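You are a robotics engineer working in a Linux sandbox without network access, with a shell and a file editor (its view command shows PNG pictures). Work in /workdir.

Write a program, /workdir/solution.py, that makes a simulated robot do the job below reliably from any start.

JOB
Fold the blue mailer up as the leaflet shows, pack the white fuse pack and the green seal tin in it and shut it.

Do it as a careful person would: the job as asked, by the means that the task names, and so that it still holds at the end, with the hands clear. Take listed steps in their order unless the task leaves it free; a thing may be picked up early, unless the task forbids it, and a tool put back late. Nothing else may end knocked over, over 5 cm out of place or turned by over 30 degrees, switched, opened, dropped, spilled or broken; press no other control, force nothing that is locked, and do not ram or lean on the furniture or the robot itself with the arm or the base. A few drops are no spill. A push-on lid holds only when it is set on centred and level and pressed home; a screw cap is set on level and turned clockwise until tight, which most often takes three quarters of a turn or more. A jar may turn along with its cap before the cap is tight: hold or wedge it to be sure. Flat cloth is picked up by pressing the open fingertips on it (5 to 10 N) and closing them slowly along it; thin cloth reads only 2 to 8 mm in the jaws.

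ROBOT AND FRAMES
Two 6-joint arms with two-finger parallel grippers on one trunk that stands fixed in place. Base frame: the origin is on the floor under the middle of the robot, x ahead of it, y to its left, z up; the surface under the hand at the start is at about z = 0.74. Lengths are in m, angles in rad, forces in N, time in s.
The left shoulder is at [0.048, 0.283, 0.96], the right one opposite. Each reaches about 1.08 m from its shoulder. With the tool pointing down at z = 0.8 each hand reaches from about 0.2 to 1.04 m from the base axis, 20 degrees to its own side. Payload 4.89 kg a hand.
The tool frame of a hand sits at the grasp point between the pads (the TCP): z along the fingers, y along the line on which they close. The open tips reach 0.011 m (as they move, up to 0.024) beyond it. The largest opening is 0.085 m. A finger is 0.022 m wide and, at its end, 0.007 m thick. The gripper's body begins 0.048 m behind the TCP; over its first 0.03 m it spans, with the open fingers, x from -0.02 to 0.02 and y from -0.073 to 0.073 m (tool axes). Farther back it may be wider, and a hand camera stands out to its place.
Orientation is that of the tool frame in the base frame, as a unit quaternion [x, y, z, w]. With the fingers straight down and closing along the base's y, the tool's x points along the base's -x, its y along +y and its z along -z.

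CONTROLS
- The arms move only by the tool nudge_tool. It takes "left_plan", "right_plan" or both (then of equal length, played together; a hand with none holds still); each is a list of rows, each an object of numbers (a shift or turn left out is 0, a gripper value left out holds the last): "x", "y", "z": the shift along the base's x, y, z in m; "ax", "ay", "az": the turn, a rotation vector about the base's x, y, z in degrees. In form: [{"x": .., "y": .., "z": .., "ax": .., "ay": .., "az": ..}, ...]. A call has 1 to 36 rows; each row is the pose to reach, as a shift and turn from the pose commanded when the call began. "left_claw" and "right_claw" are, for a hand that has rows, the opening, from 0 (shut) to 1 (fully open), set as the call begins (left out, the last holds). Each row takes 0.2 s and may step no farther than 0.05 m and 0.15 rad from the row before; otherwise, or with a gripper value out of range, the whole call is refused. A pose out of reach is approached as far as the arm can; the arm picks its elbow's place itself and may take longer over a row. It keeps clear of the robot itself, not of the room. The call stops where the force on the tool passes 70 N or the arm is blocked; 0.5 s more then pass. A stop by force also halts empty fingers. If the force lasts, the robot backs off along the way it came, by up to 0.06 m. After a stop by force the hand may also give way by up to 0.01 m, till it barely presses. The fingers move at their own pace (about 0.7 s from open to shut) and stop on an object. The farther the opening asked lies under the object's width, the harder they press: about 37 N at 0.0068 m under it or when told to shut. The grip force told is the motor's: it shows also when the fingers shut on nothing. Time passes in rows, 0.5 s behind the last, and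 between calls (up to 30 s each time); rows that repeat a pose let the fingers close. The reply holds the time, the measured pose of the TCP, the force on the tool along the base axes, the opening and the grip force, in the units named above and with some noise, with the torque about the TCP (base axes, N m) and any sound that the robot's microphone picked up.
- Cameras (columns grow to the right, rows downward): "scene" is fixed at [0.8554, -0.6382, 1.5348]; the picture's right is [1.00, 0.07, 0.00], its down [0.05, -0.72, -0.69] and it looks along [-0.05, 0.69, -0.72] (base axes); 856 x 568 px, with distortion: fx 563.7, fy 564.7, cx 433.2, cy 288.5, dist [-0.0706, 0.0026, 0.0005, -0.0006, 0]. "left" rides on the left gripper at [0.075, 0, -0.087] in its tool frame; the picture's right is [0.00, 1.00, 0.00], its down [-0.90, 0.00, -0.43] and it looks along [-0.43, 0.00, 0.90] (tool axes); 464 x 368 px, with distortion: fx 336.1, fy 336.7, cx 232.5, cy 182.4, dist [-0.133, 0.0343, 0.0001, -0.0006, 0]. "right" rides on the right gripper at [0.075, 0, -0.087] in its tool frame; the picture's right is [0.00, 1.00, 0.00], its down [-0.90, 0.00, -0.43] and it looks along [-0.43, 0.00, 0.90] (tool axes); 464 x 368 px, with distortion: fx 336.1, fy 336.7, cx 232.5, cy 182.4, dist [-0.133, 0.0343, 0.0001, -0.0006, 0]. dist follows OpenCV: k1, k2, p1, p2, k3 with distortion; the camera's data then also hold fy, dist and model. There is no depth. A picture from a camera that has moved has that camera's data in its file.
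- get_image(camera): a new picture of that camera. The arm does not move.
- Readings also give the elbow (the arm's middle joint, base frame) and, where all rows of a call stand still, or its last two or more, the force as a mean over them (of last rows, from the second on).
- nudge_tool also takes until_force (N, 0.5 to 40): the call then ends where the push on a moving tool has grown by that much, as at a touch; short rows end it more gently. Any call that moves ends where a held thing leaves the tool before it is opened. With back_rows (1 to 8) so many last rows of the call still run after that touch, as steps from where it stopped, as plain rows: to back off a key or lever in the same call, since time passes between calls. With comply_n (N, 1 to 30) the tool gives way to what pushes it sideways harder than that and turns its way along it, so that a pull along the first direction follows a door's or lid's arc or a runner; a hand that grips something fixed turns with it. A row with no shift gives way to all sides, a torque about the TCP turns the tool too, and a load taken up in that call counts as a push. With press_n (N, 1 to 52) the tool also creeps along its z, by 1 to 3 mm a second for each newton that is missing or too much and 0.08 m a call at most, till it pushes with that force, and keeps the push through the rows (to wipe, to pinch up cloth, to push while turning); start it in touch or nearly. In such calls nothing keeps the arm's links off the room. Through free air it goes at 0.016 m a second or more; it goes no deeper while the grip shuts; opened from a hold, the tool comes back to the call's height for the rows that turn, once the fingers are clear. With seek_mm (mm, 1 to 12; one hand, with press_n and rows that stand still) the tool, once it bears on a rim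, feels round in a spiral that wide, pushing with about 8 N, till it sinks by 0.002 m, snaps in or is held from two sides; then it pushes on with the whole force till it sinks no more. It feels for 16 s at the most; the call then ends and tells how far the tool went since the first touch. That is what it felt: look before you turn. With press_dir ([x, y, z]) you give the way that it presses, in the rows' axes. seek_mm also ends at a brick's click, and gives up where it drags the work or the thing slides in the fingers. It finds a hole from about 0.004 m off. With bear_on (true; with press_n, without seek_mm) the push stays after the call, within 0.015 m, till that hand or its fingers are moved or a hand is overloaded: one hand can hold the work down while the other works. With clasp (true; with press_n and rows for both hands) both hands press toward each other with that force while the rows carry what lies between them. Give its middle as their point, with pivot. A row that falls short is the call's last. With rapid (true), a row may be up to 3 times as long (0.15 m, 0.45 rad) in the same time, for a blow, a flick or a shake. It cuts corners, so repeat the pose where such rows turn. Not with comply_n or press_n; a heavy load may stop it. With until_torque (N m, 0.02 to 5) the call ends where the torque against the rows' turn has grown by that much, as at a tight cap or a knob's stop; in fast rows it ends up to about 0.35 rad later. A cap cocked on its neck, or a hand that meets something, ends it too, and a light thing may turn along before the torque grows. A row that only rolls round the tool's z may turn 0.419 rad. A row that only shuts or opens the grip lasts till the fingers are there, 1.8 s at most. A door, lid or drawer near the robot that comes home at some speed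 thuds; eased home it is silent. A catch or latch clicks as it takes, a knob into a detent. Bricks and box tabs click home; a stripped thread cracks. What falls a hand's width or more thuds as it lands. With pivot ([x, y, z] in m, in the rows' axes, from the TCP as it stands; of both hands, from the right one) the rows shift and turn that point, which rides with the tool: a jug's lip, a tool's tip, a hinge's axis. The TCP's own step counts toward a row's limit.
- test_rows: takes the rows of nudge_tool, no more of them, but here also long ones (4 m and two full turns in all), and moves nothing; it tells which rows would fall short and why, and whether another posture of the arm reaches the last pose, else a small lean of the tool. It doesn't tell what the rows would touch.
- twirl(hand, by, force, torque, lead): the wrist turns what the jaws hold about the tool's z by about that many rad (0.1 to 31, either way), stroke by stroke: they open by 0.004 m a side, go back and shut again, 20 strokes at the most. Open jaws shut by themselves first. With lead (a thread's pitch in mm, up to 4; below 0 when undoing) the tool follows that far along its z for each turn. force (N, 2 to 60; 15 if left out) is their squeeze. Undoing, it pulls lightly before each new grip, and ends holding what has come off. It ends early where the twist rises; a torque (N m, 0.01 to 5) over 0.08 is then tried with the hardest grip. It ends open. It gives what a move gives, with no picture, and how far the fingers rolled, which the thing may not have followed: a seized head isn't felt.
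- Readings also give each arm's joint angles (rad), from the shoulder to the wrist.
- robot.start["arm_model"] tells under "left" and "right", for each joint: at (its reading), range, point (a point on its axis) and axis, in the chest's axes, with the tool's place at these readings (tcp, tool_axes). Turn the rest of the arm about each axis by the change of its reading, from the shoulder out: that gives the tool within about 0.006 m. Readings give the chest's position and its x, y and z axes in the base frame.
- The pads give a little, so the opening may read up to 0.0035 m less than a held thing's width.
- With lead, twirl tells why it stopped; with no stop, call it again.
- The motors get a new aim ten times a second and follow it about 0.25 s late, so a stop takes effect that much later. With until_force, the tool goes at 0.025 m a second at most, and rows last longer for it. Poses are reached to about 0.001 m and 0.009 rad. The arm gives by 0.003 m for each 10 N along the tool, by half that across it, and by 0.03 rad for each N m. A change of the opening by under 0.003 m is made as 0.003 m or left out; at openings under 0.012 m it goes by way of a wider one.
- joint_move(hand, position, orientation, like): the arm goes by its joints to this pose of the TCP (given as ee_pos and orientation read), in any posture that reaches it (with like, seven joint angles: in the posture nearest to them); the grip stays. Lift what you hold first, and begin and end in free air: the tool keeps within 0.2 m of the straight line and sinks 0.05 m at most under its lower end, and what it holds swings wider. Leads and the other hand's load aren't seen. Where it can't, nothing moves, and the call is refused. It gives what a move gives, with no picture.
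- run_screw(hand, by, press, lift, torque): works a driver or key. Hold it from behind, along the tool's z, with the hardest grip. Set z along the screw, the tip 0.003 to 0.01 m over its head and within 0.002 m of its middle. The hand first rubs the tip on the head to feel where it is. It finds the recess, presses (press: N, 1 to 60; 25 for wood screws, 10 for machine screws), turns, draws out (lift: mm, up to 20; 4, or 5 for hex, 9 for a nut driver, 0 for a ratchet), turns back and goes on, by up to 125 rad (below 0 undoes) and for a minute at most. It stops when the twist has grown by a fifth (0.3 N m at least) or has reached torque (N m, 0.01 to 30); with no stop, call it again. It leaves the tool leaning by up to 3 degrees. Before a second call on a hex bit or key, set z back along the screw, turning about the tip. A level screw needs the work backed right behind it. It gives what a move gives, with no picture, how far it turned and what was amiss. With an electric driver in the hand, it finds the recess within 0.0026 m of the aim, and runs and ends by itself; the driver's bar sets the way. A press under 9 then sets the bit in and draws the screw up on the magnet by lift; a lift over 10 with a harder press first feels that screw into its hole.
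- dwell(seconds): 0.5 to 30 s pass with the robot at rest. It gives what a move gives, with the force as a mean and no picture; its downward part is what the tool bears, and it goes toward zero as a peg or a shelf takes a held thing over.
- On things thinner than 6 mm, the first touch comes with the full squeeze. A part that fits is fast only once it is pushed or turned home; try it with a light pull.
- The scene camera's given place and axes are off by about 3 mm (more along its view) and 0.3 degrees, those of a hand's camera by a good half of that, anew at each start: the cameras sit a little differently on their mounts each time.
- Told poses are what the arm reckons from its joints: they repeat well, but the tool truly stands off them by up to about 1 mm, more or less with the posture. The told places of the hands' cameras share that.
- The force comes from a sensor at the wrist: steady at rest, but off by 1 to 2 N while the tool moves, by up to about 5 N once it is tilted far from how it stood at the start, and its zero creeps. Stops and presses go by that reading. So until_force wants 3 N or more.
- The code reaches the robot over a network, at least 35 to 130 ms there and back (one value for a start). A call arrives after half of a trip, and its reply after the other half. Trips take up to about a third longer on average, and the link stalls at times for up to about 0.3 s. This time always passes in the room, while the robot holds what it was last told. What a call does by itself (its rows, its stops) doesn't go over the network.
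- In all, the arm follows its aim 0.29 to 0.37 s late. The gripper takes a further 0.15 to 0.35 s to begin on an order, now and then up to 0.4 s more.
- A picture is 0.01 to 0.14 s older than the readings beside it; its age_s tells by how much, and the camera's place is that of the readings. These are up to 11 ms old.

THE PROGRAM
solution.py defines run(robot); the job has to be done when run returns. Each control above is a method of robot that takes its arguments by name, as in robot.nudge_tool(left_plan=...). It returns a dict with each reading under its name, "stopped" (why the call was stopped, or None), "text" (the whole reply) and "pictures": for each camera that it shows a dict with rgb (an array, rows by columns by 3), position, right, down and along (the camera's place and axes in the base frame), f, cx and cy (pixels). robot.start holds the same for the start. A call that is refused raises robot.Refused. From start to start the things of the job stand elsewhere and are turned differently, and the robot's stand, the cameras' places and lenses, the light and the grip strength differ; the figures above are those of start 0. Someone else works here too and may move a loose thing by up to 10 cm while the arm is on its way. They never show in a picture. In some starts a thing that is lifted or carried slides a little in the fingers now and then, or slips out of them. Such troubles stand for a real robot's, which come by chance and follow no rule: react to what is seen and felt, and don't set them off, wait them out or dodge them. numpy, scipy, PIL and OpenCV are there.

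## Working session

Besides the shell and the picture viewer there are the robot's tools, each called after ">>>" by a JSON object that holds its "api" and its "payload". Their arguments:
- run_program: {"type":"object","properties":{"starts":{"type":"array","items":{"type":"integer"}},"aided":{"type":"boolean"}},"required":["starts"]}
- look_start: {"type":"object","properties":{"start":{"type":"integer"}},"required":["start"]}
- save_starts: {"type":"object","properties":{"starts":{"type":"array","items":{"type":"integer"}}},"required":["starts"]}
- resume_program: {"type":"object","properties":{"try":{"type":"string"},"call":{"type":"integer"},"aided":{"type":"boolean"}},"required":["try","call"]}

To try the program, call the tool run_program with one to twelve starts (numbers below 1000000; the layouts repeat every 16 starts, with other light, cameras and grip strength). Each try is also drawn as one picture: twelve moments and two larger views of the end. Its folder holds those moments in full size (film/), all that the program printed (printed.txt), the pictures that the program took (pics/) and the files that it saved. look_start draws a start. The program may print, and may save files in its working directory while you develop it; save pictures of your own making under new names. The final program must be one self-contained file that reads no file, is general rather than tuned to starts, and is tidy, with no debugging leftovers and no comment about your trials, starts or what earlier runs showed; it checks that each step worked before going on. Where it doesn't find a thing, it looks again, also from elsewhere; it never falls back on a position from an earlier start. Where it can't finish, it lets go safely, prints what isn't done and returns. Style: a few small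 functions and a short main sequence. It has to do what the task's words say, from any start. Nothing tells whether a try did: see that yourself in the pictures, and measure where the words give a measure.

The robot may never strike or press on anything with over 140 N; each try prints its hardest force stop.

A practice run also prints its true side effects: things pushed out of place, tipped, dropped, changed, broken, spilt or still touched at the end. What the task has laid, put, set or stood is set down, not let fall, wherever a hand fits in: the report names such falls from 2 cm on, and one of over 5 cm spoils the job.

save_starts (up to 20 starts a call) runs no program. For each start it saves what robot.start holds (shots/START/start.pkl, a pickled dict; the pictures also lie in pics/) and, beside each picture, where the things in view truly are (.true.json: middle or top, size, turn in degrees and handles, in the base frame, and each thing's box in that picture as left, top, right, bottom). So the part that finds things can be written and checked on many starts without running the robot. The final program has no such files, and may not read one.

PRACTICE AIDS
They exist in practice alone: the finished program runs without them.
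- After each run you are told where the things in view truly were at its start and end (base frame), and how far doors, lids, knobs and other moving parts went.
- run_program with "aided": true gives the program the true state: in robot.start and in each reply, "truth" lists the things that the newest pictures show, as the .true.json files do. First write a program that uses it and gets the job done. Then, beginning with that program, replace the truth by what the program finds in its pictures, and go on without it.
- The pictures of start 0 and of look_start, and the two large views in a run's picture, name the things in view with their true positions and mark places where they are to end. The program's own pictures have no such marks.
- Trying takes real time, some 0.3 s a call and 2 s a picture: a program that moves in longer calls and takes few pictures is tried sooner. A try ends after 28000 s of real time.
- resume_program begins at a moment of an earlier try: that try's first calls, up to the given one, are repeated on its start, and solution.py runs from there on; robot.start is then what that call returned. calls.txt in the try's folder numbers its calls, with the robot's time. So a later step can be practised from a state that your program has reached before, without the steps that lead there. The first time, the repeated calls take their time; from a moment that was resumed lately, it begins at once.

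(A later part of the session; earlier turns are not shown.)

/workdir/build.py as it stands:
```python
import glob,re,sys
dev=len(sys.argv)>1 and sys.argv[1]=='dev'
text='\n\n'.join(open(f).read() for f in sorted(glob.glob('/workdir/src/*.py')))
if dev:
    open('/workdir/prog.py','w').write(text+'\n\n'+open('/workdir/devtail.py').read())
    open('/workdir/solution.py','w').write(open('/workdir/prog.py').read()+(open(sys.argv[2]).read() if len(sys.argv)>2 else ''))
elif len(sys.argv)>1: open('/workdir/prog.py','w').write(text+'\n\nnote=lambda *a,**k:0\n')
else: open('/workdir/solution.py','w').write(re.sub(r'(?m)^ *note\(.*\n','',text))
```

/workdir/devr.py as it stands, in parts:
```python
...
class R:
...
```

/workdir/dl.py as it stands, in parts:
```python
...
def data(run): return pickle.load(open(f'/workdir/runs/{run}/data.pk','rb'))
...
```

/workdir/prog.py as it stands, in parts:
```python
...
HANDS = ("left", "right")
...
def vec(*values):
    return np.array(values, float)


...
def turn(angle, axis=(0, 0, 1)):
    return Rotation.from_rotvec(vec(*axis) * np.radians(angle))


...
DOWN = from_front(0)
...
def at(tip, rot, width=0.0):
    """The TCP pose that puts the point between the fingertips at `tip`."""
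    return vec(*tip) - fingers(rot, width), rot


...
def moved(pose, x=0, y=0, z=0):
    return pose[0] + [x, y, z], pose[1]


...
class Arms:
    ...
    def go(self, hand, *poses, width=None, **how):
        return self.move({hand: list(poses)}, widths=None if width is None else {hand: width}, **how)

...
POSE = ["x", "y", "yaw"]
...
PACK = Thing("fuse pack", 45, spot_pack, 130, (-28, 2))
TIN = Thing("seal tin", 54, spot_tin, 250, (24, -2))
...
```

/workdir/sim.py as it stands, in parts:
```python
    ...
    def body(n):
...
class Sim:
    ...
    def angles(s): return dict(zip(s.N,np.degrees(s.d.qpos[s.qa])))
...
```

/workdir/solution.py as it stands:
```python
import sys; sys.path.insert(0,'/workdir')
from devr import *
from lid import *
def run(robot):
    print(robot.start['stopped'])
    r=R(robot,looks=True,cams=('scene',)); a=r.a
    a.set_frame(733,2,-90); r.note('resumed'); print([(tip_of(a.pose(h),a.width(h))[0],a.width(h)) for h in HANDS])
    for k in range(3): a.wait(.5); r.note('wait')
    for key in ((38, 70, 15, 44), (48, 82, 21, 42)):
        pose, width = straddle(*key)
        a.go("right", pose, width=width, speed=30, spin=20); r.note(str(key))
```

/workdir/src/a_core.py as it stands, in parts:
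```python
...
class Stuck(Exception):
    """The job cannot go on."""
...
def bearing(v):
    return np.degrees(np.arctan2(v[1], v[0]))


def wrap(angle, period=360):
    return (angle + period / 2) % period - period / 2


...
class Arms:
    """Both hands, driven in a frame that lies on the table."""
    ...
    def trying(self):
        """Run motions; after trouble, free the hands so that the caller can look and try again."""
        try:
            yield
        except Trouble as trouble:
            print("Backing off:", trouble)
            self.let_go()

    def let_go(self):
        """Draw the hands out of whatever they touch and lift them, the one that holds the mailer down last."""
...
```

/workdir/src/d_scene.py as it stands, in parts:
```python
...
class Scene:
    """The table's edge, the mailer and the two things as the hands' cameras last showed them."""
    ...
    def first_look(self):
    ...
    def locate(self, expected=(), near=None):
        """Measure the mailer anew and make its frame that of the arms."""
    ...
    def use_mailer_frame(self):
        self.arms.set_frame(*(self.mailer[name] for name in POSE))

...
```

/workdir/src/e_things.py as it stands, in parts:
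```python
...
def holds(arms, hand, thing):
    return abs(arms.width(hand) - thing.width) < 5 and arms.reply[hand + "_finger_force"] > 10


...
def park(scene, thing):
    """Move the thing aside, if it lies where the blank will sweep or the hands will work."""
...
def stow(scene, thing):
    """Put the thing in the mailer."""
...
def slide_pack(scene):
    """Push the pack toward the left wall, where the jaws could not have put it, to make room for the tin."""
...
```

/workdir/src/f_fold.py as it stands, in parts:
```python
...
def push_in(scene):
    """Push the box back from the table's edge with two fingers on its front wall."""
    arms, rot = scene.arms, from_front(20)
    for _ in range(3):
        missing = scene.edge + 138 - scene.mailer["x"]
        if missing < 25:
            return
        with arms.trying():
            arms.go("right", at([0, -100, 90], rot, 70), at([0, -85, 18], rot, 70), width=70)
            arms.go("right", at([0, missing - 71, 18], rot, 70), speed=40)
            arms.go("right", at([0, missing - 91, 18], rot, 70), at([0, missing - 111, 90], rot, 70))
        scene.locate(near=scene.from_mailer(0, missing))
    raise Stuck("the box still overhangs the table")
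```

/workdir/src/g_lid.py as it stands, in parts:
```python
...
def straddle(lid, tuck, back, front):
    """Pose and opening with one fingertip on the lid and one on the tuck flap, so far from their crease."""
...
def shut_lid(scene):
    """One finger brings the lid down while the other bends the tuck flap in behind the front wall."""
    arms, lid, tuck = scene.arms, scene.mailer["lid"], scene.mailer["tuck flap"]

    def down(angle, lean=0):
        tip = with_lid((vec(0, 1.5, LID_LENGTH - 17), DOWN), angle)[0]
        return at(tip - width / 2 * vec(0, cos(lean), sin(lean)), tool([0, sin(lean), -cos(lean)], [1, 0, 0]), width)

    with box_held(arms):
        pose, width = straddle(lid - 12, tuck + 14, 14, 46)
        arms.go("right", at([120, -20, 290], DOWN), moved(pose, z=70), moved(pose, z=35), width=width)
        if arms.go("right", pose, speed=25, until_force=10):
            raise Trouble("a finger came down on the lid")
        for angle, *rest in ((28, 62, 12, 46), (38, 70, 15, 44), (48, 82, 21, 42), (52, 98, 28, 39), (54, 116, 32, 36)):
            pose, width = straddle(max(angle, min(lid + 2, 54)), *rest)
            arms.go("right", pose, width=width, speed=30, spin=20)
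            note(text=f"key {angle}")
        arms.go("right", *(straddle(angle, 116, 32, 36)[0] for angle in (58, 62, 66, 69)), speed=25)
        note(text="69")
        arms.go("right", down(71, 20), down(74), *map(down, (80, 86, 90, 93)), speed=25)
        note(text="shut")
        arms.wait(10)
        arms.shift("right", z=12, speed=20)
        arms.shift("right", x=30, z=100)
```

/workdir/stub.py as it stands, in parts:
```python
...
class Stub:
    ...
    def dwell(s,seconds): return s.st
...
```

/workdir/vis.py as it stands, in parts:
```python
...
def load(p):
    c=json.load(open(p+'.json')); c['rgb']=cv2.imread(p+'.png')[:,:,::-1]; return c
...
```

```bash
cd /workdir && cat ds.py t5.py flt.sh; sed -n 1,200p sim.py | cut -c1-220; ls view
```

```text
"""Run steps of fold.py in my own model."""
import sys,pickle,numpy as np,cv2,sim,core,fold
np.set_printoptions(precision=1,suppress=True,linewidth=200)
class Run:
    def __init__(s,state=None,views=((0,35),(90,8)),half=.2,n=250,**kw):
        s.S=pickle.load(open(f'view/{state}.pk','rb')) if state else sim.Sim(c=(.575-fold.EDGE_Y/1000,0),**kw)
        s.S.start=s.S.reply(None); s.a=core.Arms(s.S); s.ims=[]; s.views=views; s.half=half; s.n=n; s.only=None
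        for h in core.HANDS: s.a.aim[h]=(s.S.cmd[h[0]][0]*1000,s.S.cmd[h[0]][1])
        s.locate(); fold.note=s.note; s.S.hits={}; s.S.warn={}
    def locate(s):
        p,yaw,_=s.S.box(); s.a.set_frame(p[0]*1000,p[1]*1000,yaw)
    def note(s,tag,**k):
        S=s.S; p,yaw,tilt=S.box(); d=s.a.axes.inv().apply(p*1000-s.a.origin)
        print(f"{tag:9s}",' '.join(f'{k}={v:.0f}' for k,v in S.angles().items() if abs(v)>2.5),'| box',d[:2],f'{yaw+90:.1f} t{tilt:.0f}',S.latched or '',S.warn or '')
        print('      ',' '.join(f'{k}:{v:.0f}' for k,v in S.hits.items() if v>.5)); S.hits={}; S.warn={}
        if s.only is None or tag in s.only:
            ims=[S.render(az,el,s.half,s.n) for az,el in s.views]; cv2.putText(ims[0],tag,(3,14),0,.45,(0,0,200),1); s.ims.append(np.vstack(ims))
    def done(s,state=None,cols=6):
        if state: s.S.save(f'view/{state}.pk')
        if s.ims:
            im=s.ims+[s.ims[0]*0+255]*(-len(s.ims)%min(cols,len(s.ims))); cv2.imwrite('view/a.png',np.vstack([np.hstack(im[i:i+cols]) for i in range(0,len(im),cols)]))
from ds import *
from fold import *
from lid import *
r=Run(None); a=r.a; r.only=()
n=fold.note; fold.note=lambda t:0
rest(a); n('rest')
for f,args in ((fold_back_wall,()),(fold_front_wall,()),(fold_ears,('right',)),(fold_ears,('left',)),(right_walls,('left',)),(fold_side_wall,('left',)),(fold_side_wall,('right',)),(push_in,('right',70)),(fold_wing,('right',)),(fold_wing,('left',)),(hold_box,()),(fold_tuck,()),(shut_lid,())):
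    f(a,*args); n(f.__name__)
    if f is push_in: r.S.m.body('base').mass[0]+=.15
    if f not in (hold_box,fold_tuck): r.locate(); r.S.save(f'view/{f.__name__}{"_"+args[0] if args else ""}.pk')
sed -E 's/[RL](fe|be|o|t|i)=(8[6-9]|9[0-3]) //g; s/\{.[RL]., .[RL].\}//; s/ ?[RL]?[a-zBF]+\|[RL](i|be|fe):[0-9]+//g'
"""My own rough model of the cell, for designing motions."""
import numpy as np, mujoco as mj, cv2
from scipy.spatial.transform import Rotation as Rot
from kin import Arm, segd
def rect(x0,x1,y0,y1): return [(x0,y0),(x1,y0),(x1,y1),(x0,y1)]
PAN=[('base',None,None,None,0,rect(-96.8,96.8,-57.5,57.5)),
 ('F','base',(0,-59),(-1,0),190,rect(-93.5,93.5,-121.5,-60.5)),('B','base',(0,59),(1,0),190,rect(-93.5,93.5,60.5,120.5)),
 ('lid','B',(0,122),(1,0),174,rect(-85.5,85.5,123.5,235.2)),
 ('tuck','lid',(0,236.7),(1,0),164,[(-82,238.2),(82,238.2),(82,274),(76,286),(64,292),(-64,292),(-76,286),(-82,274)])]
for S,g in (('R',1),('L',-1)):
    m=lambda P,k=1:[(g*x,k*y) for x,y in P]
    ear=[(97.3,62.7),(146,63.5),(149,67),(149,103),(124,117.5),(97.3,119)]
    PAN+=[(S+'fe','F',(95*g,0),(0,-g),55,m(ear,-1)),(S+'be','B',(95*g,0),(0,-g),55,m(ear)),
      (S+'o','base',(98.3*g,0),(0,-g),118,m(rect(99.8,160,-59.5,59.5))),(S+'t',S+'o',(161.3*g,0),(0,-g),111,m(rect(162,167.5,-55.5,55.5))),
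      (S+'i',S+'t',(168.2*g,0),(0,-g),111,m([(169.5,-55.5),(228.5,-52.5),(228.5,52.5),(169.5,55.5)])),
      (S+'w','lid',(87*g,0),(0,-g),104,m([(88.5,125),(100,128),(110,135),(128,155),(140.5,173),(140.5,210),(88.5,229)]))]
def tipz(w): return (24.3-57+np.sqrt(57**2-(w*500-6.3)**2))/1000
def xml(c,yaw,edge,mu):
    A='';ex=''
    def body(n):
        nonlocal A,ex
        _,par,piv,ax,L,P=[p for p in PAN if p[0]==n][0]; P=np.array(P)/1000
        area=cv2.contourArea(P.astype(np.float32))
        j='<freejoint/>' if par is None else f'<joint name="{n}" pos="{piv[0]/1000} {piv[1]/1000} 0" axis="{ax[0]} {ax[1]} 0" range="-85 {115 if n[1:] in ("t","i") else 172}" damping="{L*4e-5}" armature="{L*1e-6}" fricti
        if len(P)==4 and P[0,1]==P[1,1]:
            ce=P.mean(0); sz=np.abs(P[2]-P[0])/2; g=f'type="box" pos="{ce[0]} {ce[1]} 0" size="{sz[0]} {sz[1]} .0015"'
        else:
            A+=f'<mesh name="{n}" vertex="'+' '.join(f'{x} {y} {z}' for x,y in P for z in (-.0015,.0015))+'"/>'; g=f'type="mesh" mesh="{n}"'
        pos=f'pos="{c[0]} {c[1]} .7415" euler="0 0 {yaw}"' if par is None else ''
        return f'<body name="{n}" {pos}>{j}<geom name="{n}" {g} mass="{area*.5}" rgba=".25 .5 .8 1"/>'+''.join(body(p[0]) for p in PAN if p[1]==n)+'</body>'
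    B=body('base'); H='';eq=''
    for h in 'lr':
        G=f'contype="{2 if h=="l" else 4}" conaffinity="{5 if h=="l" else 3}" friction="{mu}" rgba=".55 .55 .55 1" mass="0.001"'
        H+=f'<body name="{h}" gravcomp="1"><freejoint/><inertial pos="0 0 0" mass="1" diaginertia=".01 .01 .01"/>'
        for n,g in (('palm','type="box" pos="0 0 -.078" size=".018 .04 .025"'),('palm2','type="box" pos="0 0 -.053" size=".014 .02 .005"'),('body','type="cylinder" pos="0 0 -.2" size=".039 .097"'),
                    ('bbox','type="box" pos="-.044 0 -.1015" size=".011 .018 .0185"'),('cam','type="box" pos=".083 0 -.099" size=".012 .013 .012" euler="0 -25 0"'),('rod','type="capsule" fromto=".038 0 -.12 .075 0 -.102"
            H+=f'<geom name="{h}.{n}" {g} {G}/>'
        for k,g in (('+',1),('-',-1)):
            H+=f'<geom name="{h}.link{k}" type="box" pos="0 {g*.04} -.05" euler="9 0 0" size=".008 .005 .029" {G}/><geom name="{h}.ilink{k}" type="box" pos="0 {g*.02} -.05" euler="9 0 0" size=".019 .005 .024" {G}/>'
            H+=f'<body name="{h}{k}" gravcomp="1"><joint name="{h}{k}" type="slide" axis="0 {g} 0" damping="150" armature=".3"/>'
            H+=f'<geom name="{h}.pad{k}" type="box" pos="0 {g*.00325} -.01875" size=".011 .00325 .01875" {G.replace(".55 .55 .55","1 .5 .2")}/><geom name="{h}.fing{k}" type="box" pos="0 {g*.009} -.024" size=".0105 .003 .
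            H+=f'<geom name="{h}.knu{k}" type="box" pos="0 {g*.018} -.047" size=".013 .012 .006" {G}/></body>'
        H+='</body>'; eq+=f'<joint joint1="{h}+" joint2="{h}-" solref="0.004 1"/>'
    return f'''<mujoco><option timestep="0.002" integrator="implicitfast" cone="elliptic" impratio="5" noslip_iterations="4"><flag multiccd="enable" midphase="disable"/></option>
<default><geom friction="0.35" solref="0.004 1" solimp="0.95 0.99 0.0005"/></default><asset>{A}</asset>
<worldbody><geom name="table" type="box" pos="{edge+.375} 0 .725" size=".375 .65 .015" rgba=".9 .9 .85 1"/>{B}{H}</worldbody><equality>{eq}</equality></mujoco>'''
class Sim:
    class Refused(Exception): pass
    def __init__(s,c=(.625,0),yaw=-90,edge=.575,mu=.45):
        s.m=m=mj.MjModel.from_xml_string(xml(c,yaw,edge,mu)); s.d=d=mj.MjData(m)
        s.N=[p[0] for p in PAN[1:]]; s.qa=np.array([m.joint(n).qposadr[0] for n in s.N]); s.Ty=np.array([p[4] for p in PAN[1:]])*.24/190
        s.mx=np.full(len(s.N),11.); s.rest=np.zeros(len(s.N)); s.sets=np.zeros(len(s.N))
        s.cmd={'l':(np.array([.568,.2415,1.037]),Rot.from_quat([0,1,0,0])),'r':(np.array([.66,-.274,.988]),Rot.from_quat([0,1,0,0]))}
        s.claw={'l':.085,'r':.085}; s.aim=dict(s.claw); s.arm={'l':Arm('left'),'r':Arm('right')}; s.F={}; s.latched=set(); s.hits={}; s.frames=[]; s.warn={}
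        for h in 'lr':
            a=m.body(h).jntadr[0]; a=m.jnt_qposadr[a]; d.qpos[a:a+3]=s.cmd[h][0]; d.qpos[a+3:a+7]=np.roll(s.cmd[h][1].as_quat(),1)
            va=m.body(h).dofadr[0]; m.dof_damping[va:va+3]=150; m.dof_damping[va+3:va+6]=3
            for k in '+-': d.qpos[m.joint(h+k).qposadr[0]]=.0425
        mj.mj_forward(m,d); s.tick(s.cmd); s.start=s.reply(None)
    def angles(s): return dict(zip(s.N,np.degrees(s.d.qpos[s.qa])))
    def tick(s,tg):
        m,d=s.m,s.d; th=np.degrees(d.qpos[s.qa])
        s.mx=np.maximum(s.mx,th); el=(th-s.rest)/np.maximum(s.mx-s.rest,1)
        s.sets+=np.where(el>.6,(np.maximum(.075*th,s.sets)-s.sets)*.01/4,0)
        s.rest=np.maximum(0,.50*s.mx-9)+s.sets; k=s.Ty*.85/np.radians(s.mx-np.maximum(0,.50*s.mx-9))
        for i,n in enumerate(s.N):
            j=m.joint(n).id; m.jnt_stiffness[j]=k[i]; m.qpos_spring[s.qa[i]]=np.radians(s.rest[i])
        Rb=d.body('base').xmat.reshape(3,3); pb=d.body('base').xpos
        for S,g in (('R',1),('L',-1)):
            b=d.body(S+'i'); tp=b.xpos+b.xmat.reshape(3,3)@[g*.2285,0,0]; l=Rb.T@(tp-pb)
            if abs(l[0]*g-.0913)<.002 and l[2]<.006: s.latched.add(S)
            if S in s.latched:
                for n in 'oti': j=m.joint(S+n).id; m.jnt_stiffness[j]=5; m.qpos_spring[m.jnt_qposadr[j]]=np.pi/2
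        for h in 'lr':
            b=d.body(h); p,R=tg[h]; F=3000*(p-b.xpos); s.F[h]=-F
            d.xfrc_applied[b.id]=np.r_[F,60*Rot.from_matrix(R.as_matrix()@b.xmat.reshape(3,3).T).as_rotvec()]
            s.aim[h]+=np.clip(s.claw[h]-s.aim[h],-.0012,.0012); w=s.width(h); tz=tipz(max(w,0))
            for k,g in (('+',1),('-',-1)):
                j=m.joint(h+k); q=d.qpos[j.qposadr[0]]; m.jnt_stiffness[j.id]=12000
                m.qpos_spring[j.qposadr[0]]=q+np.clip(s.aim[h]/2-q-(.0016 if s.aim[h]<1e-4 and q>.0005 else 0),-.003,.003); m.body(h+k).pos[2]=tz
                for n,a,b2 in (('link',(w/2+.025,tz-.047),(.057+w*.095,-.063-w*.28)),('ilink',(w/2+.009,tz-.052),(.0127,-.082))):
                    G=m.geom(f'{h}.{n}{k}'); G.pos[:]=[0,g*(a[0]+b2[0])/2,(a[1]+b2[1])/2]; t=np.arctan2(-g*(a[0]-b2[0]),a[1]-b2[1]); G.quat[:]=[np.cos(t/2),np.sin(t/2),0,0]
        mj.mj_step(m,d,5)
    def width(s,h): return sum(s.d.qpos[s.m.joint(h+k).qposadr[0]] for k in '+-')
    def note(s):
        f=np.zeros(6); tot={}
        for i in range(s.d.ncon):
            c=s.d.contact[i]; a,b=sorted([s.m.geom(c.geom1).name,s.m.geom(c.geom2).name],key=lambda n:'.' not in n)
            if '.' not in a and 'table' in (a,b): continue
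            mj.mj_contactForce(s.m,s.d,i,f); tot[a+'|'+b]=tot.get(a+'|'+b,0)+f[0]
        for k,v in tot.items():
            if v>.15: s.hits[k]=max(s.hits.get(k,0),v)
    def run(s,T,new):
        n=int(round(T/.01)); old=dict(s.cmd); rv={h:(new[h][1]*old[h][1].inv()).as_rotvec() for h in new}
        for i in range(1,n+1):
            tg=dict(old)
            for h in new: tg[h]=(old[h][0]+(new[h][0]-old[h][0])*i/n,Rot.from_rotvec(rv[h]*i/n)*old[h][1])
            s.tick(tg)
            if i%10==0: s.note()
        s.cmd.update(new)
        for h in new:
            e=s.arm[h].ik(new[h][0],new[h][1].as_matrix())
            if e>.001: s.warn['reach '+h]=(round(e*1000),np.round(s.arm[h].q,2).tolist())
            if abs(s.arm[h].q[5])>2.75: s.warn['q6 '+h]=round(s.arm[h].q[5],2)
            if abs(np.sin(s.arm[h].q[4]))<.25: s.warn['wrist '+h]=np.round(s.arm[h].q,2).tolist()
        if new:
            C={h:s.arm[h].caps() for h in 'lr'}
            g=min(segd(a,b,c,e)-r-q for a,b,r in C['l'] for c,e,q in C['r'])
            if g<.015: s.warn['arms']=min(s.warn.get('arms',99),round(g*1000))
            for h in 'lr':
                z=min(p[2]-r-.74 for a,b,r in C[h][1:] for p in (a,b) if p[0]>.52) if any(p[0]>.52 for a,b,r in C[h][1:] for p in (a,b)) else 1
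                if z<.03: s.warn['low '+h]=min(s.warn.get('low '+h,99),round(z*1000))
    def reply(s,stop):
        o={'stopped':stop,'text':'','clock':s.d.time,'pictures':{}}
        for h,n in (('l','left'),('r','right')):
            b=s.d.body(h); o[n+'_ee_pos']=b.xpos.copy(); o[n+'_orientation']=np.roll(b.xquat,-1); o[n+'_contact_force']=s.F[h]; o[n+'_grip_width']=s.width(h)
            o[n+'_joint angles']=np.insert(s.arm[h].q,2,0)
        return o
    def nudge_tool(s,until_force=None,**kw):
        P={n[0]:kw[n+'_plan'] for n in ('left','right') if n+'_plan' in kw}; base=dict(s.cmd); F0=dict(s.F); stop=None
        for n in ('left','right'):
            if n+'_claw' in kw: s.claw[n[0]]=kw[n+'_claw']*.085
        for i in range(len(list(P.values())[0])):
            new={h:(base[h][0]+[P[h][i].get(k,0) for k in 'xyz'],Rot.from_rotvec([P[h][i].get(k,0) for k in ('ax','ay','az')],degrees=True)*base[h][1]) for h in P}
            for h in P: assert np.linalg.norm(new[h][0]-s.cmd[h][0])<.0501 and (new[h][1]*s.cmd[h][1].inv()).magnitude()<.42
            s.run(.2,new)
            if until_force and any(np.linalg.norm(s.F[h]-F0[h])>until_force for h in P): stop='the force on the tool changed by as much as was asked'
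            if any(np.linalg.norm(s.F[h])>70 for h in 'lr'): stop='the force on the tool passed its limit'
            if stop:
                for h in P: b=s.d.body(h); s.cmd[h]=(b.xpos.copy(),Rot.from_quat(np.roll(b.xquat,-1)))
                break
        s.run(.5,{}); return s.reply(stop)
    def dwell(s,seconds): s.run(seconds,{}); return s.reply(None)
    def box(s):
        b=s.d.body('base'); R=b.xmat.reshape(3,3); return b.xpos.copy(),np.degrees(np.arctan2(R[1,0],R[0,0])),np.degrees(np.arccos(min(1,R[2,2])))
    def render(s,az,el,half=.2,n=300,cen=None):
        from scipy.spatial import ConvexHull
        m,d=s.m,s.d; cen=s.box()[0]+[.02,0,.07] if cen is None else cen; a,e=np.radians([az,el]); v=np.array([np.cos(a)*np.cos(e),np.sin(a)*np.cos(e),-np.sin(e)])
        r=np.array([np.sin(a),-np.cos(a),0]); M=np.array([r,np.cross(v,r),v]); k=n/2/half
        Z=np.full((n,n),1e9); G=np.full((n,n),-1); im=np.ones((n,n,3)); U,V=np.meshgrid(np.arange(n),np.arange(n))
            t=m.geom_type[g]; z=m.geom_size[g]
            if t==6: P=np.array([(x,y,w) for x in (-1,1) for y in (-1,1) for w in (-1,1)])*z
            elif t==7: i=m.geom_dataid[g]; P=m.mesh_vert[m.mesh_vertadr[i]:m.mesh_vertadr[i]+m.mesh_vertnum[i]].astype(float)
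            else: P=np.array([(z[0]*np.cos(q),z[0]*np.sin(q),w*z[1]) for q in np.arange(12)*np.pi/6 for w in (-1,1)])
            P=((P@d.geom_xmat[g].reshape(3,3).T+d.geom_xpos[g]-cen)@M.T)*k+[n/2,n/2,0]; H=ConvexHull(P)
            for f,q in zip(H.simplices,H.equations):
                if q[2]>-1e-3: continue
                K=np.zeros((n,n),np.uint8); cv2.fillConvexPoly(K,np.round(P[f,:2]*16).astype(np.int32),1,8,4); w=np.nonzero(K)
                zz=np.clip(-(q[0]*w[1]+q[1]*w[0]+q[3])/q[2],P[f,2].min(),P[f,2].max()); ok=zz<Z[w]; w=(w[0][ok],w[1][ok])
                Z[w]=zz[ok]; G[w]=g; im[w]=m.geom_rgba[g,:3]*(.6+.4*abs(q[:3]@[.35,.5,.79]))
        im[(G!=np.roll(G,1,0))|(G!=np.roll(G,1,1))]*=.6
        return (im[:,:,::-1]*255).astype(np.uint8).copy()
    def save(s,path):
        import pickle; pickle.dump(s,open(path,'wb'))
a.png
fold_back_wall.pk
fold_ears_left.pk
fold_ears_right.pk
fold_front_wall.pk
fold_side_wall_left.pk
fold_side_wall_right.pk
fold_wing_left.pk
fold_wing_right.pk
m0.png
m1.png
m2.png
m3.png
push_in_right.pk
right_walls_left.pk
s0.pk
s1.pk
s2.pk
s2r.pk
s3.pk
s4.pk
s5.pk
shut_lid.pk
```

```bash
cd /workdir && cat > devtail.py <<'E'
# ================================================================ DEV ONLY
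import pickle as _pk
np.set_printoptions(precision=1, suppress=True, linewidth=200)
_SH = {'front wall': 'F', 'back wall': 'B', 'lid': 'lid', 'tuck flap': 'tuck'}
for _s in HANDS:
    for _a, _b in (('front ear', 'fe'), ('back ear', 'be'), ('outer wall', 'o'), ('wall top', 't'), ('inner wall', 'i'), ('lid wing', 'w')):
        _SH[_s + ' ' + _a] = _s[0].upper() + _b
class _G: n = 0; T = {}; seen = {}; arms = None; last = {}; quiet = False
def _log(*a):
    with open('log.txt', 'a') as f: print(_G.n, *a, file=f)
def _dump(name, o):
    with open(name, 'ab') as f: _pk.dump(o, f)
def note(text=None, stop=None, reply=None, scene=None, state=None, agreement=None, expected=(), edges=None, thing=None, step=None):
    F = lambda r: ' '.join(f"{h[0]}{np.round(r[h + '_contact_force']).astype(int)}w{1000 * r[h + '_grip_width']:.0f}" for h in HANDS)
    if reply is not None:
        _G.last = reply
        if stop and 'as much as' not in stop: _log('   STOP', stop[:110], F(reply), [v for k, v in reply.items() if 'out of reach' in k])
        if reply.get('heard'): _log('   HEARD', reply['heard'])
    if text: _log('  ', text, F(_G.last))
    if state is not None:
        m = _G.seen.get('blue mailer'); t = vec(m['centre'][0] * 1000, m['centre'][1] * 1000, m['yaw']) if m else None
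        ta = {n[12:]: v['now'] for n, v in _G.seen.items() if 'now' in v}; p = vec(*(state[k] for k in POSE))
        _log('LOC', p, 'err', wrap(p - t) if m else None, f'ag {agreement:.2f}', ' '.join(f"{_SH[k]}={state[k]:.0f}" + (f"({ta[k]:.0f})" if k in ta else '') for k in expected),
             '' if edges is None else f'edges {vec(*edges)} mounts {scene.mounts.ravel()}', f"tilt {m['tilt']}" if m and m['tilt'] > 2 else '', f"t={_G.last.get('clock')}")
        _G.seen = {}
        _dump('states.pk', (_G.n, scene.mounts, scene.edge, state, {k.name: v for k, v in scene.things.items()}, scene.arms.clicks))
    if thing is not None:
        t = next((v for k, v in _G.T.items() if k.endswith(thing.name)), None); p = scene.things[thing]
        _log('   saw', thing.name, p, 'err', None if not t else (p[:2] - 1000 * vec(*t['centre'][:2]), round(t['centre'][2] * 1000 - 740), t['tilt']))
    if step is not None:
        _log('STEP', step, STEPS[step][0])
        _dump('states.pk', (_G.n, scene.mounts, scene.edge, scene.mailer, {k.name: v for k, v in scene.things.items()}, scene.arms.clicks))
def _hook(robot):
    def wrapped(name, f):
        def g(**k):
            _G.n += 1; o = f(**k)
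            if name == 'get_image':
                tr = o.get('truth', []); tr = {t['name']: t for t in (tr if isinstance(tr, list) else tr['things'])}
                _G.T.update(tr); _G.seen.update(tr); c = k['camera']
                if c in o['pictures']: _dump('data.pk', dict(n=_G.n, cam=c, pic=o['pictures'][c], truth=tr, known=dict(_G.T), width=1000 * _G.last.get(c + '_grip_width', .085)))
            else: _G.last = o
            return o
        return g
    for name in ('nudge_tool', 'dwell', 'get_image'): setattr(robot, name, wrapped(name, getattr(robot, name)))
_print = print
def print(*a, **k):
    _print(*a, **k)
    if 'file' not in k: _log('PRINT', *a)
def _resume(robot, run_dir, call):
    """Scene as it was at that call of that try."""
    _hook(robot); _G.n = call; robot.start = robot.dwell(seconds=0.5); scene = Scene(Arms(robot))
    with open(f'/workdir/runs/{run_dir}/states.pk', 'rb') as f:
        while f.peek(1):
            s = _pk.load(f)
            if s[0] <= call: _, scene.mounts, scene.edge, scene.mailer, th, scene.arms.clicks = s
    scene.things = {t: th[t.name] for t in (PACK, TIN) if t.name in th}; scene.use_mailer_frame()
    return scene
_run = run
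def run(robot):
    _hook(robot); _run(robot)
E
cat > smoke.py <<'E'
"""Run solution.py (dev build) in my own model, with faked vision and things."""
import os,sys,numpy as np,sim,importlib.util
sp=importlib.util.spec_from_file_location('P','/workdir/solution.py'); P=importlib.util.module_from_spec(sp); sp.loader.exec_module(P)
os.makedirs('/tmp/w',exist_ok=True); os.chdir('/tmp/w'); os.system('rm -f log.txt states.pk')
class S(sim.Sim):
    items={'pack':np.array([750.,314,30]),'tin':np.array([734.,-315,0])}; held={}; nl=0
    def reply(s,stop):
        o=super().reply(stop)
        for h in P.HANDS:
            p=o[h+'_ee_pos']*1000; o[h+'_finger_force']=0; R=sim.Rot.from_quat(o[h+'_orientation']); p=p+R.apply([0,0,22])
            for k,w in (('pack',.045),('tin',.054)):
                if s.claw[h[0]]==0 and s.was[h[0]]>w and np.hypot(*(p[:2]-s.items[k][:2]))<6 and p[2]<752: s.held[h]=k
                if s.held.get(h)==k:
                    if s.claw[h[0]]>0: del s.held[h]
                    else: o[h+'_grip_width']=w; o[h+'_finger_force']=37; s.items[k]=np.r_[p[:2],P.bearing(-R.apply([1,0,0]))*(k=='pack')]
            if h not in s.held and s.claw[h[0]]==0 and p[2]<752 and abs(p[0]-s.items['pack'][0])<9 and 0<s.items['pack'][1]-p[1]<34.5: s.items['pack'][1]=p[1]+34.5
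        s.was=dict(s.claw)
        if len(s.latched)>s.nl: o['heard']='click, click'; s.nl+=1
        return o
    was={'l':0,'r':0}
    def nudge_tool(s,until_force=None,**k): return super().nudge_tool(until_force=until_force and until_force+10,**k)
    def get_image(s,camera): return dict(pictures={camera:None})
r=S(c=(.70,.02),yaw=-110,edge=.58)
def state(*a):
    p,yaw,_=r.box(); A=r.angles(); return dict(x=p[0]*1000,y=p[1]*1000,yaw=yaw,base=0)|{k:A[v] for k,v in P._SH.items()}
P.View=lambda *a:None; P.fitted=P.calibrated=state; P.agreement=lambda *a:1; P.table_edge=lambda v:580.; P._dump=lambda *a:0
P.PACK=P.PACK._replace(spot=lambda v,f:r.items['pack'].copy()); P.TIN=P.TIN._replace(spot=lambda v,f:r.items['tin'].copy())
_n=P.note
def note(**k):
    _n(**k)
    if 'state' in k:
        if r.warn or r.hits: P._log('      ',r.warn,{a:round(v) for a,v in r.hits.items() if v>2 and '.' in a and '.pad' not in a})
        r.warn={}; r.hits={}
    if k.get('step')==5: r.m.body('base').mass[0]+=.15
P.note=note
try: P.run(r)
finally: os.system('cut -c1-260 log.txt')
E
python3 build.py dev && time python3 smoke.py
```

```text
0 STEP 0 clear the table round the blank
9 LOC [ 700.   20. -110.] err None ag 1.00  edges [580. 580.] mounts [0. 0. 0. 0. 0. 0. 0. 0. 0. 0. 0. 0.]  t=4.709999999999703
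11    saw fuse pack [750. 314.  30.] err None
13    saw fuse pack [750. 314.  30.] err None
18    lowered to [-0.  -0.   4.5] l[0 0 0]w45 r[0 0 0]w0
22    saw fuse pack [710. 400.   0.] err None
24    saw seal tin [ 734. -315.    0.] err None
26    saw seal tin [ 734. -315.    0.] err None
31    lowered to [-0.  -0.   4.5] l[0 0 0]w71 r[0 0 2]w54
35    saw seal tin [ 830.2 -400.    -0. ] err None
38 LOC [ 700.   20. -110.] err None ag 1.00    t=35.40999999999731
38        {} {}
38 STEP 1 raise the front and back walls
48 LOC [694.3  -2.7 -82.5] err None ag 1.00    t=47.01000000001149
48        {} {}
58 LOC [602.2   1.  -93.1] err None ag 1.00    t=59.41000000002664
58        {} {}
68 LOC [608.1  -0.3 -89. ] err None ag 1.00    t=69.8100000000187
68        {} {}
76    raised l[ 0  0 30]w-0 r[ 2 -1  1]w-0
78    over l[-1  0 29]w0 r[ 2  1 17]w0
85 LOC [608.6   0.3 -89. ] err None ag 1.00 B=90   t=116.20999999991056
85        {} {'r.fing-|Rw': 2, 'l.bbox|lid': 3}
92    over l[ 2  0 22]w-0 r[-7  0  6]w-0
100 LOC [608.8   0.1 -88.7] err None ag 1.00 F=98 B=89 Lfe=-2 Rfe=-2   t=157.0100000000216
100        {} {'r.fing-|F': 5}
107    over l[ 1  0 22]w-0 r[-7  0  6]w-0
115 LOC [608.8   0.1 -88.6] err None ag 1.00 F=99 B=89 Lfe=-2 Rfe=-2   t=197.4100000002145
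115        {} {}
122    over l[ 1  0 22]w-0 r[-7  0  6]w-0
130 LOC [608.8   0.2 -88.5] err None ag 1.00 F=99 B=89 Lfe=-2 Rfe=-2   t=238.2100000004093
130        {} {}
132 PRINT Stopped: front wall did not stay in place. Not done: raise the front and back walls; turn the ears in; lock the side walls; pack the fuse pack and the seal tin; fold the wings and the tuck flap; shut the lid
Stopped: front wall did not stay in place. Not done: raise the front and back walls; turn the ears in; lock the side walls; pack the fuse pack and the seal tin; fold the wings and the tuck flap; shut the lid
real	0m36.098s
user	0m36.077s
sys	0m0.092s
```

```bash
cd /workdir && cat > src/h_main.py <<'E'
# ---------------------------------------------------------------- the job

def fold(scene, motion, least, also=(), clicks=0):
    """Repeat the motion until the panels stand at their `least` angles or more and so many tabs have clicked.

    `also` names further panels that the motion bends.
    """
    for _ in range(3):
        with scene.arms.trying():
            motion(scene)
        scene.locate(dict.fromkeys(least, 88) | dict(also))
        short = [name for name, angle in least.items() if scene.mailer[name] < angle]
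        if not short and scene.arms.clicks >= clicks:
            return
    raise Stuck(f"the {' and the '.join(short) or 'tabs'} did not stay in place")


def lay_out(scene):
    scene.first_look()
    park(scene, PACK)
    park(scene, TIN)
    scene.locate()


def raise_walls(scene):
    fold(scene, fold_back_wall, {"back wall": 80})
    fold(scene, fold_front_wall, {"front wall": 80}, {"back wall": 87, "left front ear": -15, "right front ear": -15})


def turn_ears_in(scene):
    for side in ("right", "left"):
        fold(scene, partial(fold_ears, hand=side), {side + " front ear": 78, side + " back ear": 78}, {"front wall": 83, "back wall": 82})
    fold(scene, right_walls, {"front wall": 84, "back wall": 84})


def lock_side_walls(scene):
    for side in HANDS:
        clicks = scene.arms.clicks + 2
        least = {side + " outer wall": 80, side + " wall top": 45, side + " inner wall": 55}
        fold(scene, partial(fold_side_wall, hand=side, clicks=clicks), least, clicks=clicks)
    push_in(scene)


def pack_things(scene):
    stow(scene, PACK)
    slide_pack(scene)
    stow(scene, TIN)


def fold_flaps(scene):
    for side in ("right", "left"):
        fold(scene, partial(fold_wing, hand=side), {side + " lid wing": 75}, {"lid": -2})
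    fold(scene, fold_tuck, {"tuck flap": 30}, {"lid": 24, "tuck flap": 53})


def shut(scene):
    fold(scene, shut_lid, {"lid": 83}, {"tuck flap": 88})


STEPS = (("clear the table round the blank", lay_out), ("raise the front and back walls", raise_walls),
         ("turn the ears in", turn_ears_in), ("lock the side walls", lock_side_walls),
         ("pack the fuse pack and the seal tin", pack_things), ("fold the wings and the tuck flap", fold_flaps),
         ("shut the lid", shut))


def run(robot):
    scene = Scene(Arms(robot))
    for done, (_, step) in enumerate(STEPS):
        note(scene=scene, step=done)
        try:
            step(scene)
        except (Trouble, Stuck) as reason:
            scene.arms.let_go()
            print(f"Stopped: {reason}. Not done:", "; ".join(what for what, _ in STEPS[done:]))
            return
    print("The mailer is folded, packed and shut.")
E
python3 build.py dev && time python3 smoke.py | sed -n '30,200p' | grep -v '{} {}' | sed 's/err None ag 1.00//'
```

```text
123 LOC [608.7   0.6 -88.5]  Rfe=99 Rbe=98 F=86 B=83   t=203.71000000024458
131    over l[-1  1  0]w-0 r[ 0  0 22]w0
137    over l[1 1 0]w-0 r[ 0  0 22]w0
146 LOC [608.6   0.2 -88.5]  Lfe=98 Lbe=97 F=86 B=81   t=250.81000000046947
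161 LOC [608.5   0.1 -88.5]  F=90 B=89   t=274.7100000005836
161 STEP 3 lock the side walls
177    HEARD click, click
183    pressed l[ 0 -1 16]w-0 r[ 0  0 22]w-0
190 LOC [608.1  -0.1 -88.2]  Lo=90 Lt=90 Li=90   t=313.2100000007674
190        {} {'l.fing-|Li': 2}
206    HEARD click, click
212    pressed l[ 0  0 22]w0 r[ 0  1 16]w-0
219 LOC [608.1   0.1 -88.3]  Ro=90 Rt=90 Ri=90   t=351.5100000009503
225 LOC [718.2   3.3 -88.3]     t=360.9100000009952
225 STEP 4 pack the fuse pack and the seal tin
227    saw fuse pack [710. 400.   0.] err None
229    saw fuse pack [710. 400.   0.] err None
235    lowered to [-28.    1.5   7.5] l[0 0 0]w45 r[0 0 0]w0
240    saw fuse pack [718.8  31.4   1.7] err None
240    fuse pack in mailer at [-28.    1.5  90. ] l[0 0 0]w0 r[0 0 0]w0
243 LOC [718.2   3.3 -88.3]     t=384.61000000110835
249    saw fuse pack [718.8  53.9   1.7] err None
249    fuse pack in mailer at [-50.5   2.1  90. ] l[0 0 0]w0 r[0 0 0]w0
252    saw seal tin [ 830.2 -400.    -0. ] err None
254    saw seal tin [ 830.2 -400.    -0. ] err None
260    lowered to [24.  -2.   7.5] l[0 0 0]w0 r[0 0 2]w54
265    saw seal tin [717.1 -20.7   0. ] err None
265    seal tin in mailer at [24.  -1.8 88.3] l[0 0 0]w0 r[0 0 0]w-0
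268 LOC [718.1   3.4 -88.3]     t=419.31000000127403
268 STEP 5 fold the wings and the tuck flap
276    over l[1 3 0]w3 r[-2 -3  0]w-0
285 LOC [717.8   4.4 -88.4]  Rw=91 lid=0   t=455.3100000014459
293    over l[-2  3  0]w-0 r[ 1 -3  0]w3
302 LOC [717.6   3.4 -88.3]  Lw=91 lid=0   t=490.9100000016159
322 LOC [718.3   3.  -87.6]  tuck=52 lid=24   t=529.4100000013049
322        {'low r': 24} {}
322 STEP 6 shut the lid
329    key 28 l[-2  0 24]w60 r[0 0 1]w54
330    key 38 l[-2  0 24]w60 r[-1  0  2]w53
331    key 48 l[-2  0 24]w60 r[-3 -1  3]w52
332    key 52 l[-2  0 24]w60 r[-3  0  3]w47
333    key 54 l[-2  0 24]w60 r[-5 -1  3]w39
334    69 l[-2  0 24]w60 r[-5 -1  2]w39
335    shut l[ 0  0 24]w60 r[-1  0  2]w39
343 LOC [718.6   3.  -87.4]  lid=96 tuck=82   t=569.8100000003495
343        {'reach r': (814, [0.2, -0.15, 2.86, -1.15, 1.59, -0.86]), 'low r': -144} {}
343 PRINT The mailer is folded, packed and shut.
The mailer is folded, packed and shut.
real	1m6.239s
user	1m6.340s
sys	0m0.067s
```

```bash
cd /workdir && sed -i "s/    if 'state' in k:/    if 'state' in k or ('reply' in k and r.warn):/" smoke.py && python3 smoke.py | grep "{'[rlqwa]" | cut -c1-200
```

```text
85        {} {'r.fing-|Rw': 2, 'l.bbox|lid': 3}
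100        {} {'r.fing-|F': 5}
190        {} {'l.fing-|Li': 2}
311        {'low r': 24} {}
327        {'reach r': (833, [0.34, 1.95, 0.03, -1.15, 1.46, -1.19]), 'low r': -144} {}
328        {'reach r': (826, [0.33, 1.95, 0.03, -1.15, 1.47, -1.28]), 'low r': -144} {}
329        {'reach r': (889, [0.32, 1.95, 0.03, -1.15, 1.43, -1.25]), 'low r': -144} {}
330        {'reach r': (847, [0.42, 0.18, 2.78, -1.15, 1.54, -1.25]), 'low r': -144} {}
331        {'reach r': (742, [0.45, 0.37, 2.66, -1.15, 1.67, -1.17])} {}
332        {'reach r': (689, [0.47, 0.48, 2.58, -1.15, 1.72, -1.17])} {}
333        {'reach r': (647, [0.48, 0.57, 2.5, -1.15, 1.76, -1.18])} {}
334        {'reach r': (531, [0.52, 0.79, 2.31, -1.15, 1.89, -1.2])} {}
335        {'reach r': (812, [0.43, 0.3, 2.79, -1.15, 1.57, -1.19])} {}
337        {'reach r': (819, [0.43, 0.27, 2.8, -1.15, 1.57, -1.19])} {}
338        {'reach r': (872, [0.39, 0.03, 2.86, -1.15, 1.58, -1.22])} {}
341        {'reach r': (814, [0.2, -0.15, 2.86, -1.15, 1.59, -0.86])} {}
```

```bash
cd /workdir && cat kin.py | head -30 && python3 - <<'E'
import pickle
s=pickle.load(open('/workdir/shots/13/start.pkl','rb')); m=s['arm_model']['right']
for j in (m['joints'] if 'joints' in m else m): print(j if isinstance(j,str) else (j['at'],j['range']))
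E
```

```text
import numpy as np, pickle
from scipy.spatial.transform import Rotation as Rot
ST=pickle.load(open('/workdir/shots/0/start.pkl','rb')); AM=ST['arm_model']; J=[0,1,3,4,5,6]
def rod(a,t):
    K=np.array([[0,-a[2],a[1]],[a[2],0,-a[0]],[-a[1],a[0],0]]); return np.eye(3)+np.sin(t)*K+(1-np.cos(t))*K@K
class Arm:
    def __init__(s,h):
        m=AM[h]; s.at=np.array(m['at'])[J]; s.rng=np.array(m['range'])[J]
        s.P=np.array(m['point'])[J]+[0,0,.96]; s.A=np.array(m['axis'])[J]; s.A/=np.linalg.norm(s.A,axis=1)[:,None]
        s.tcp=np.array(m['tcp'])+[0,0,.96]; s.R=Rot.from_matrix(np.array(m['tool_axes']).T).as_matrix(); s.q=s.at.copy()
    def fk(s,q):
        R=np.eye(3); t=np.zeros(3); P=[];A=[]
        for i in range(6):
            P.append(R@s.P[i]+t); A.append(R@s.A[i]); r=rod(s.A[i],q[i]-s.at[i])
            t=t+R@(s.P[i]-r@s.P[i]); R=R@r
        return R@s.tcp+t,R@s.R,np.array(P),np.array(A)
    def ik(s,p,R):
        q=s.q.copy()
        for it in range(30):
            p0,R0,P,A=s.fk(q); e=np.r_[p-p0,0.3*Rot.from_matrix(R@R0.T).as_rotvec()]
            if np.linalg.norm(e)<1e-4: break
            Jm=np.c_[np.cross(A,p0-P),0.3*A].T
            dq=Jm.T@np.linalg.solve(Jm@Jm.T+1e-5*np.eye(6),e); dq*=min(1,.3/np.abs(dq).max())
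            q=np.clip(q+dq,s.rng[:,0],s.rng[:,1])
        s.q=q; return np.linalg.norm(e)
    def caps(s):
        p,R,P,A=s.fk(s.q); z=R[:,2]; w=p-.242*z; u=(P[3]-P[4]); u/=np.linalg.norm(u)
        return [(p-.11*z,w-.025*z,.042),(w,P[4]+A[4]*np.sign(A[4]@(P[4]-w))*.02,.045),(P[4],P[3],.045),(P[3],P[2],.042)]
def segd(a,b,c,d):
    t=np.linspace(0,1,12)[:,None]; X=a+(b-a)*t; v=d-c; k=np.clip((X-c)@v/(v@v),0,1)[:,None]
at
range
point
axis
slides
tcp
tool_axes
```

```bash
cd /workdir && python3 - <<'E'
s=open('src/g_lid.py').read()
s=s.replace('''        pose, width = straddle(lid - 12, tuck + 14, 14, 46)
        arms.go("right", at([120, -20, 290], DOWN), moved(pose, z=70), moved(pose, z=35), width=width)
        if arms.go("right", pose, speed=25, until_force=10):
''','''        first = np.clip(lid + 4, 28, 54)
        pose, width = straddle(first, 62, 12, 46)
        behind = 12 + 1.8 * (first - lid)
        arms.go("right", at([120, -20, 290], DOWN), moved(pose, y=behind, z=55), moved(pose, y=behind, z=30), width=width)
        if arms.go("right", moved(pose, y=behind), speed=25, until_force=10):
''').replace("straddle(max(angle, min(lid + 2, 54)), *rest)","straddle(max(angle, first), *rest)").replace('''    arms, lid, tuck = scene.arms, scene.mailer["lid"], scene.mailer["tuck flap"]''','''    arms, lid = scene.arms, scene.mailer["lid"]''')
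open('src/g_lid.py','w').write(s)
E
python3 build.py dev; python3 - <<'E'
import sys; sys.path.insert(0,'/workdir')
from prog import *; from kin import Arm
a=Arm('right'); print(a.rng)
for bx in (700,718,768):
  for lid in (18,24,30):
    first=np.clip(lid+4,28,54); pose,w=straddle(first,62,12,46); o=[]
    for z in (55,0):
        p,r=moved(pose,y=12+1.8*(first-lid),z=z); a=Arm('right')
        for rr in (turn(-90)*DOWN,turn(-45)*DOWN,turn(-90)*r): e=a.ik((vec(bx,0,740)+turn(-90).apply(p))/1000,rr.as_matrix()) if rr is not None else 0
        o.append((round(e,4),round(a.q[3],2)))
    print(bx,lid,o)
E
```

```text
[[-3.   3. ]
 [-1.7  2. ]
 [ 0.   2.9]
 [-1.2  4.8]
 [-3.   3. ]
 [-3.1  3.1]]
700 18 [(np.float64(0.0), np.float64(1.37)), (np.float64(0.0), np.float64(1.5))]
700 24 [(np.float64(0.0), np.float64(1.4)), (np.float64(0.0), np.float64(1.53))]
700 30 [(np.float64(0.0), np.float64(1.61)), (np.float64(0.0), np.float64(1.73))]
718 18 [(np.float64(0.0), np.float64(1.32)), (np.float64(0.0), np.float64(1.46))]
718 24 [(np.float64(0.0), np.float64(1.35)), (np.float64(0.0), np.float64(1.48))]
718 30 [(np.float64(0.0), np.float64(1.58)), (np.float64(0.0), np.float64(1.7))]
768 18 [(np.float64(0.1825), np.float64(0.97)), (np.float64(0.0), np.float64(1.25))]
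768 24 [(np.float64(0.0001), np.float64(1.09)), (np.float64(0.0001), np.float64(1.32))]
768 30 [(np.float64(0.0), np.float64(1.45)), (np.float64(0.0), np.float64(1.58))]
```

```bash
cd /workdir && sed -i 's/missing = scene.edge + 138 - scene.mailer\["x"\]/missing = max(scene.edge + 92, 705) - scene.mailer["x"]/' src/f_fold.py && python3 build.py dev && python3 smoke.py | grep -E "\{'[rlqwa]|PRINT" | cut -c1-200
```

```text
85        {} {'r.fing-|Rw': 2, 'l.bbox|lid': 3}
100        {} {'r.fing-|F': 5}
190        {} {'l.fing-|Li': 2}
311        {'low r': 24} {}
343 PRINT The mailer is folded, packed and shut.
```

```bash
cd /workdir && ls src && python3 build.py dev && python3 -c "import ast;ast.parse(open('solution.py').read());print('ok')" && wc -l solution.py
```

```text
a_core.py
b_eyes.py
c_mailer.py
d_scene.py
e_things.py
f_fold.py
g_lid.py
h_main.py
ok
1206 solution.py
```

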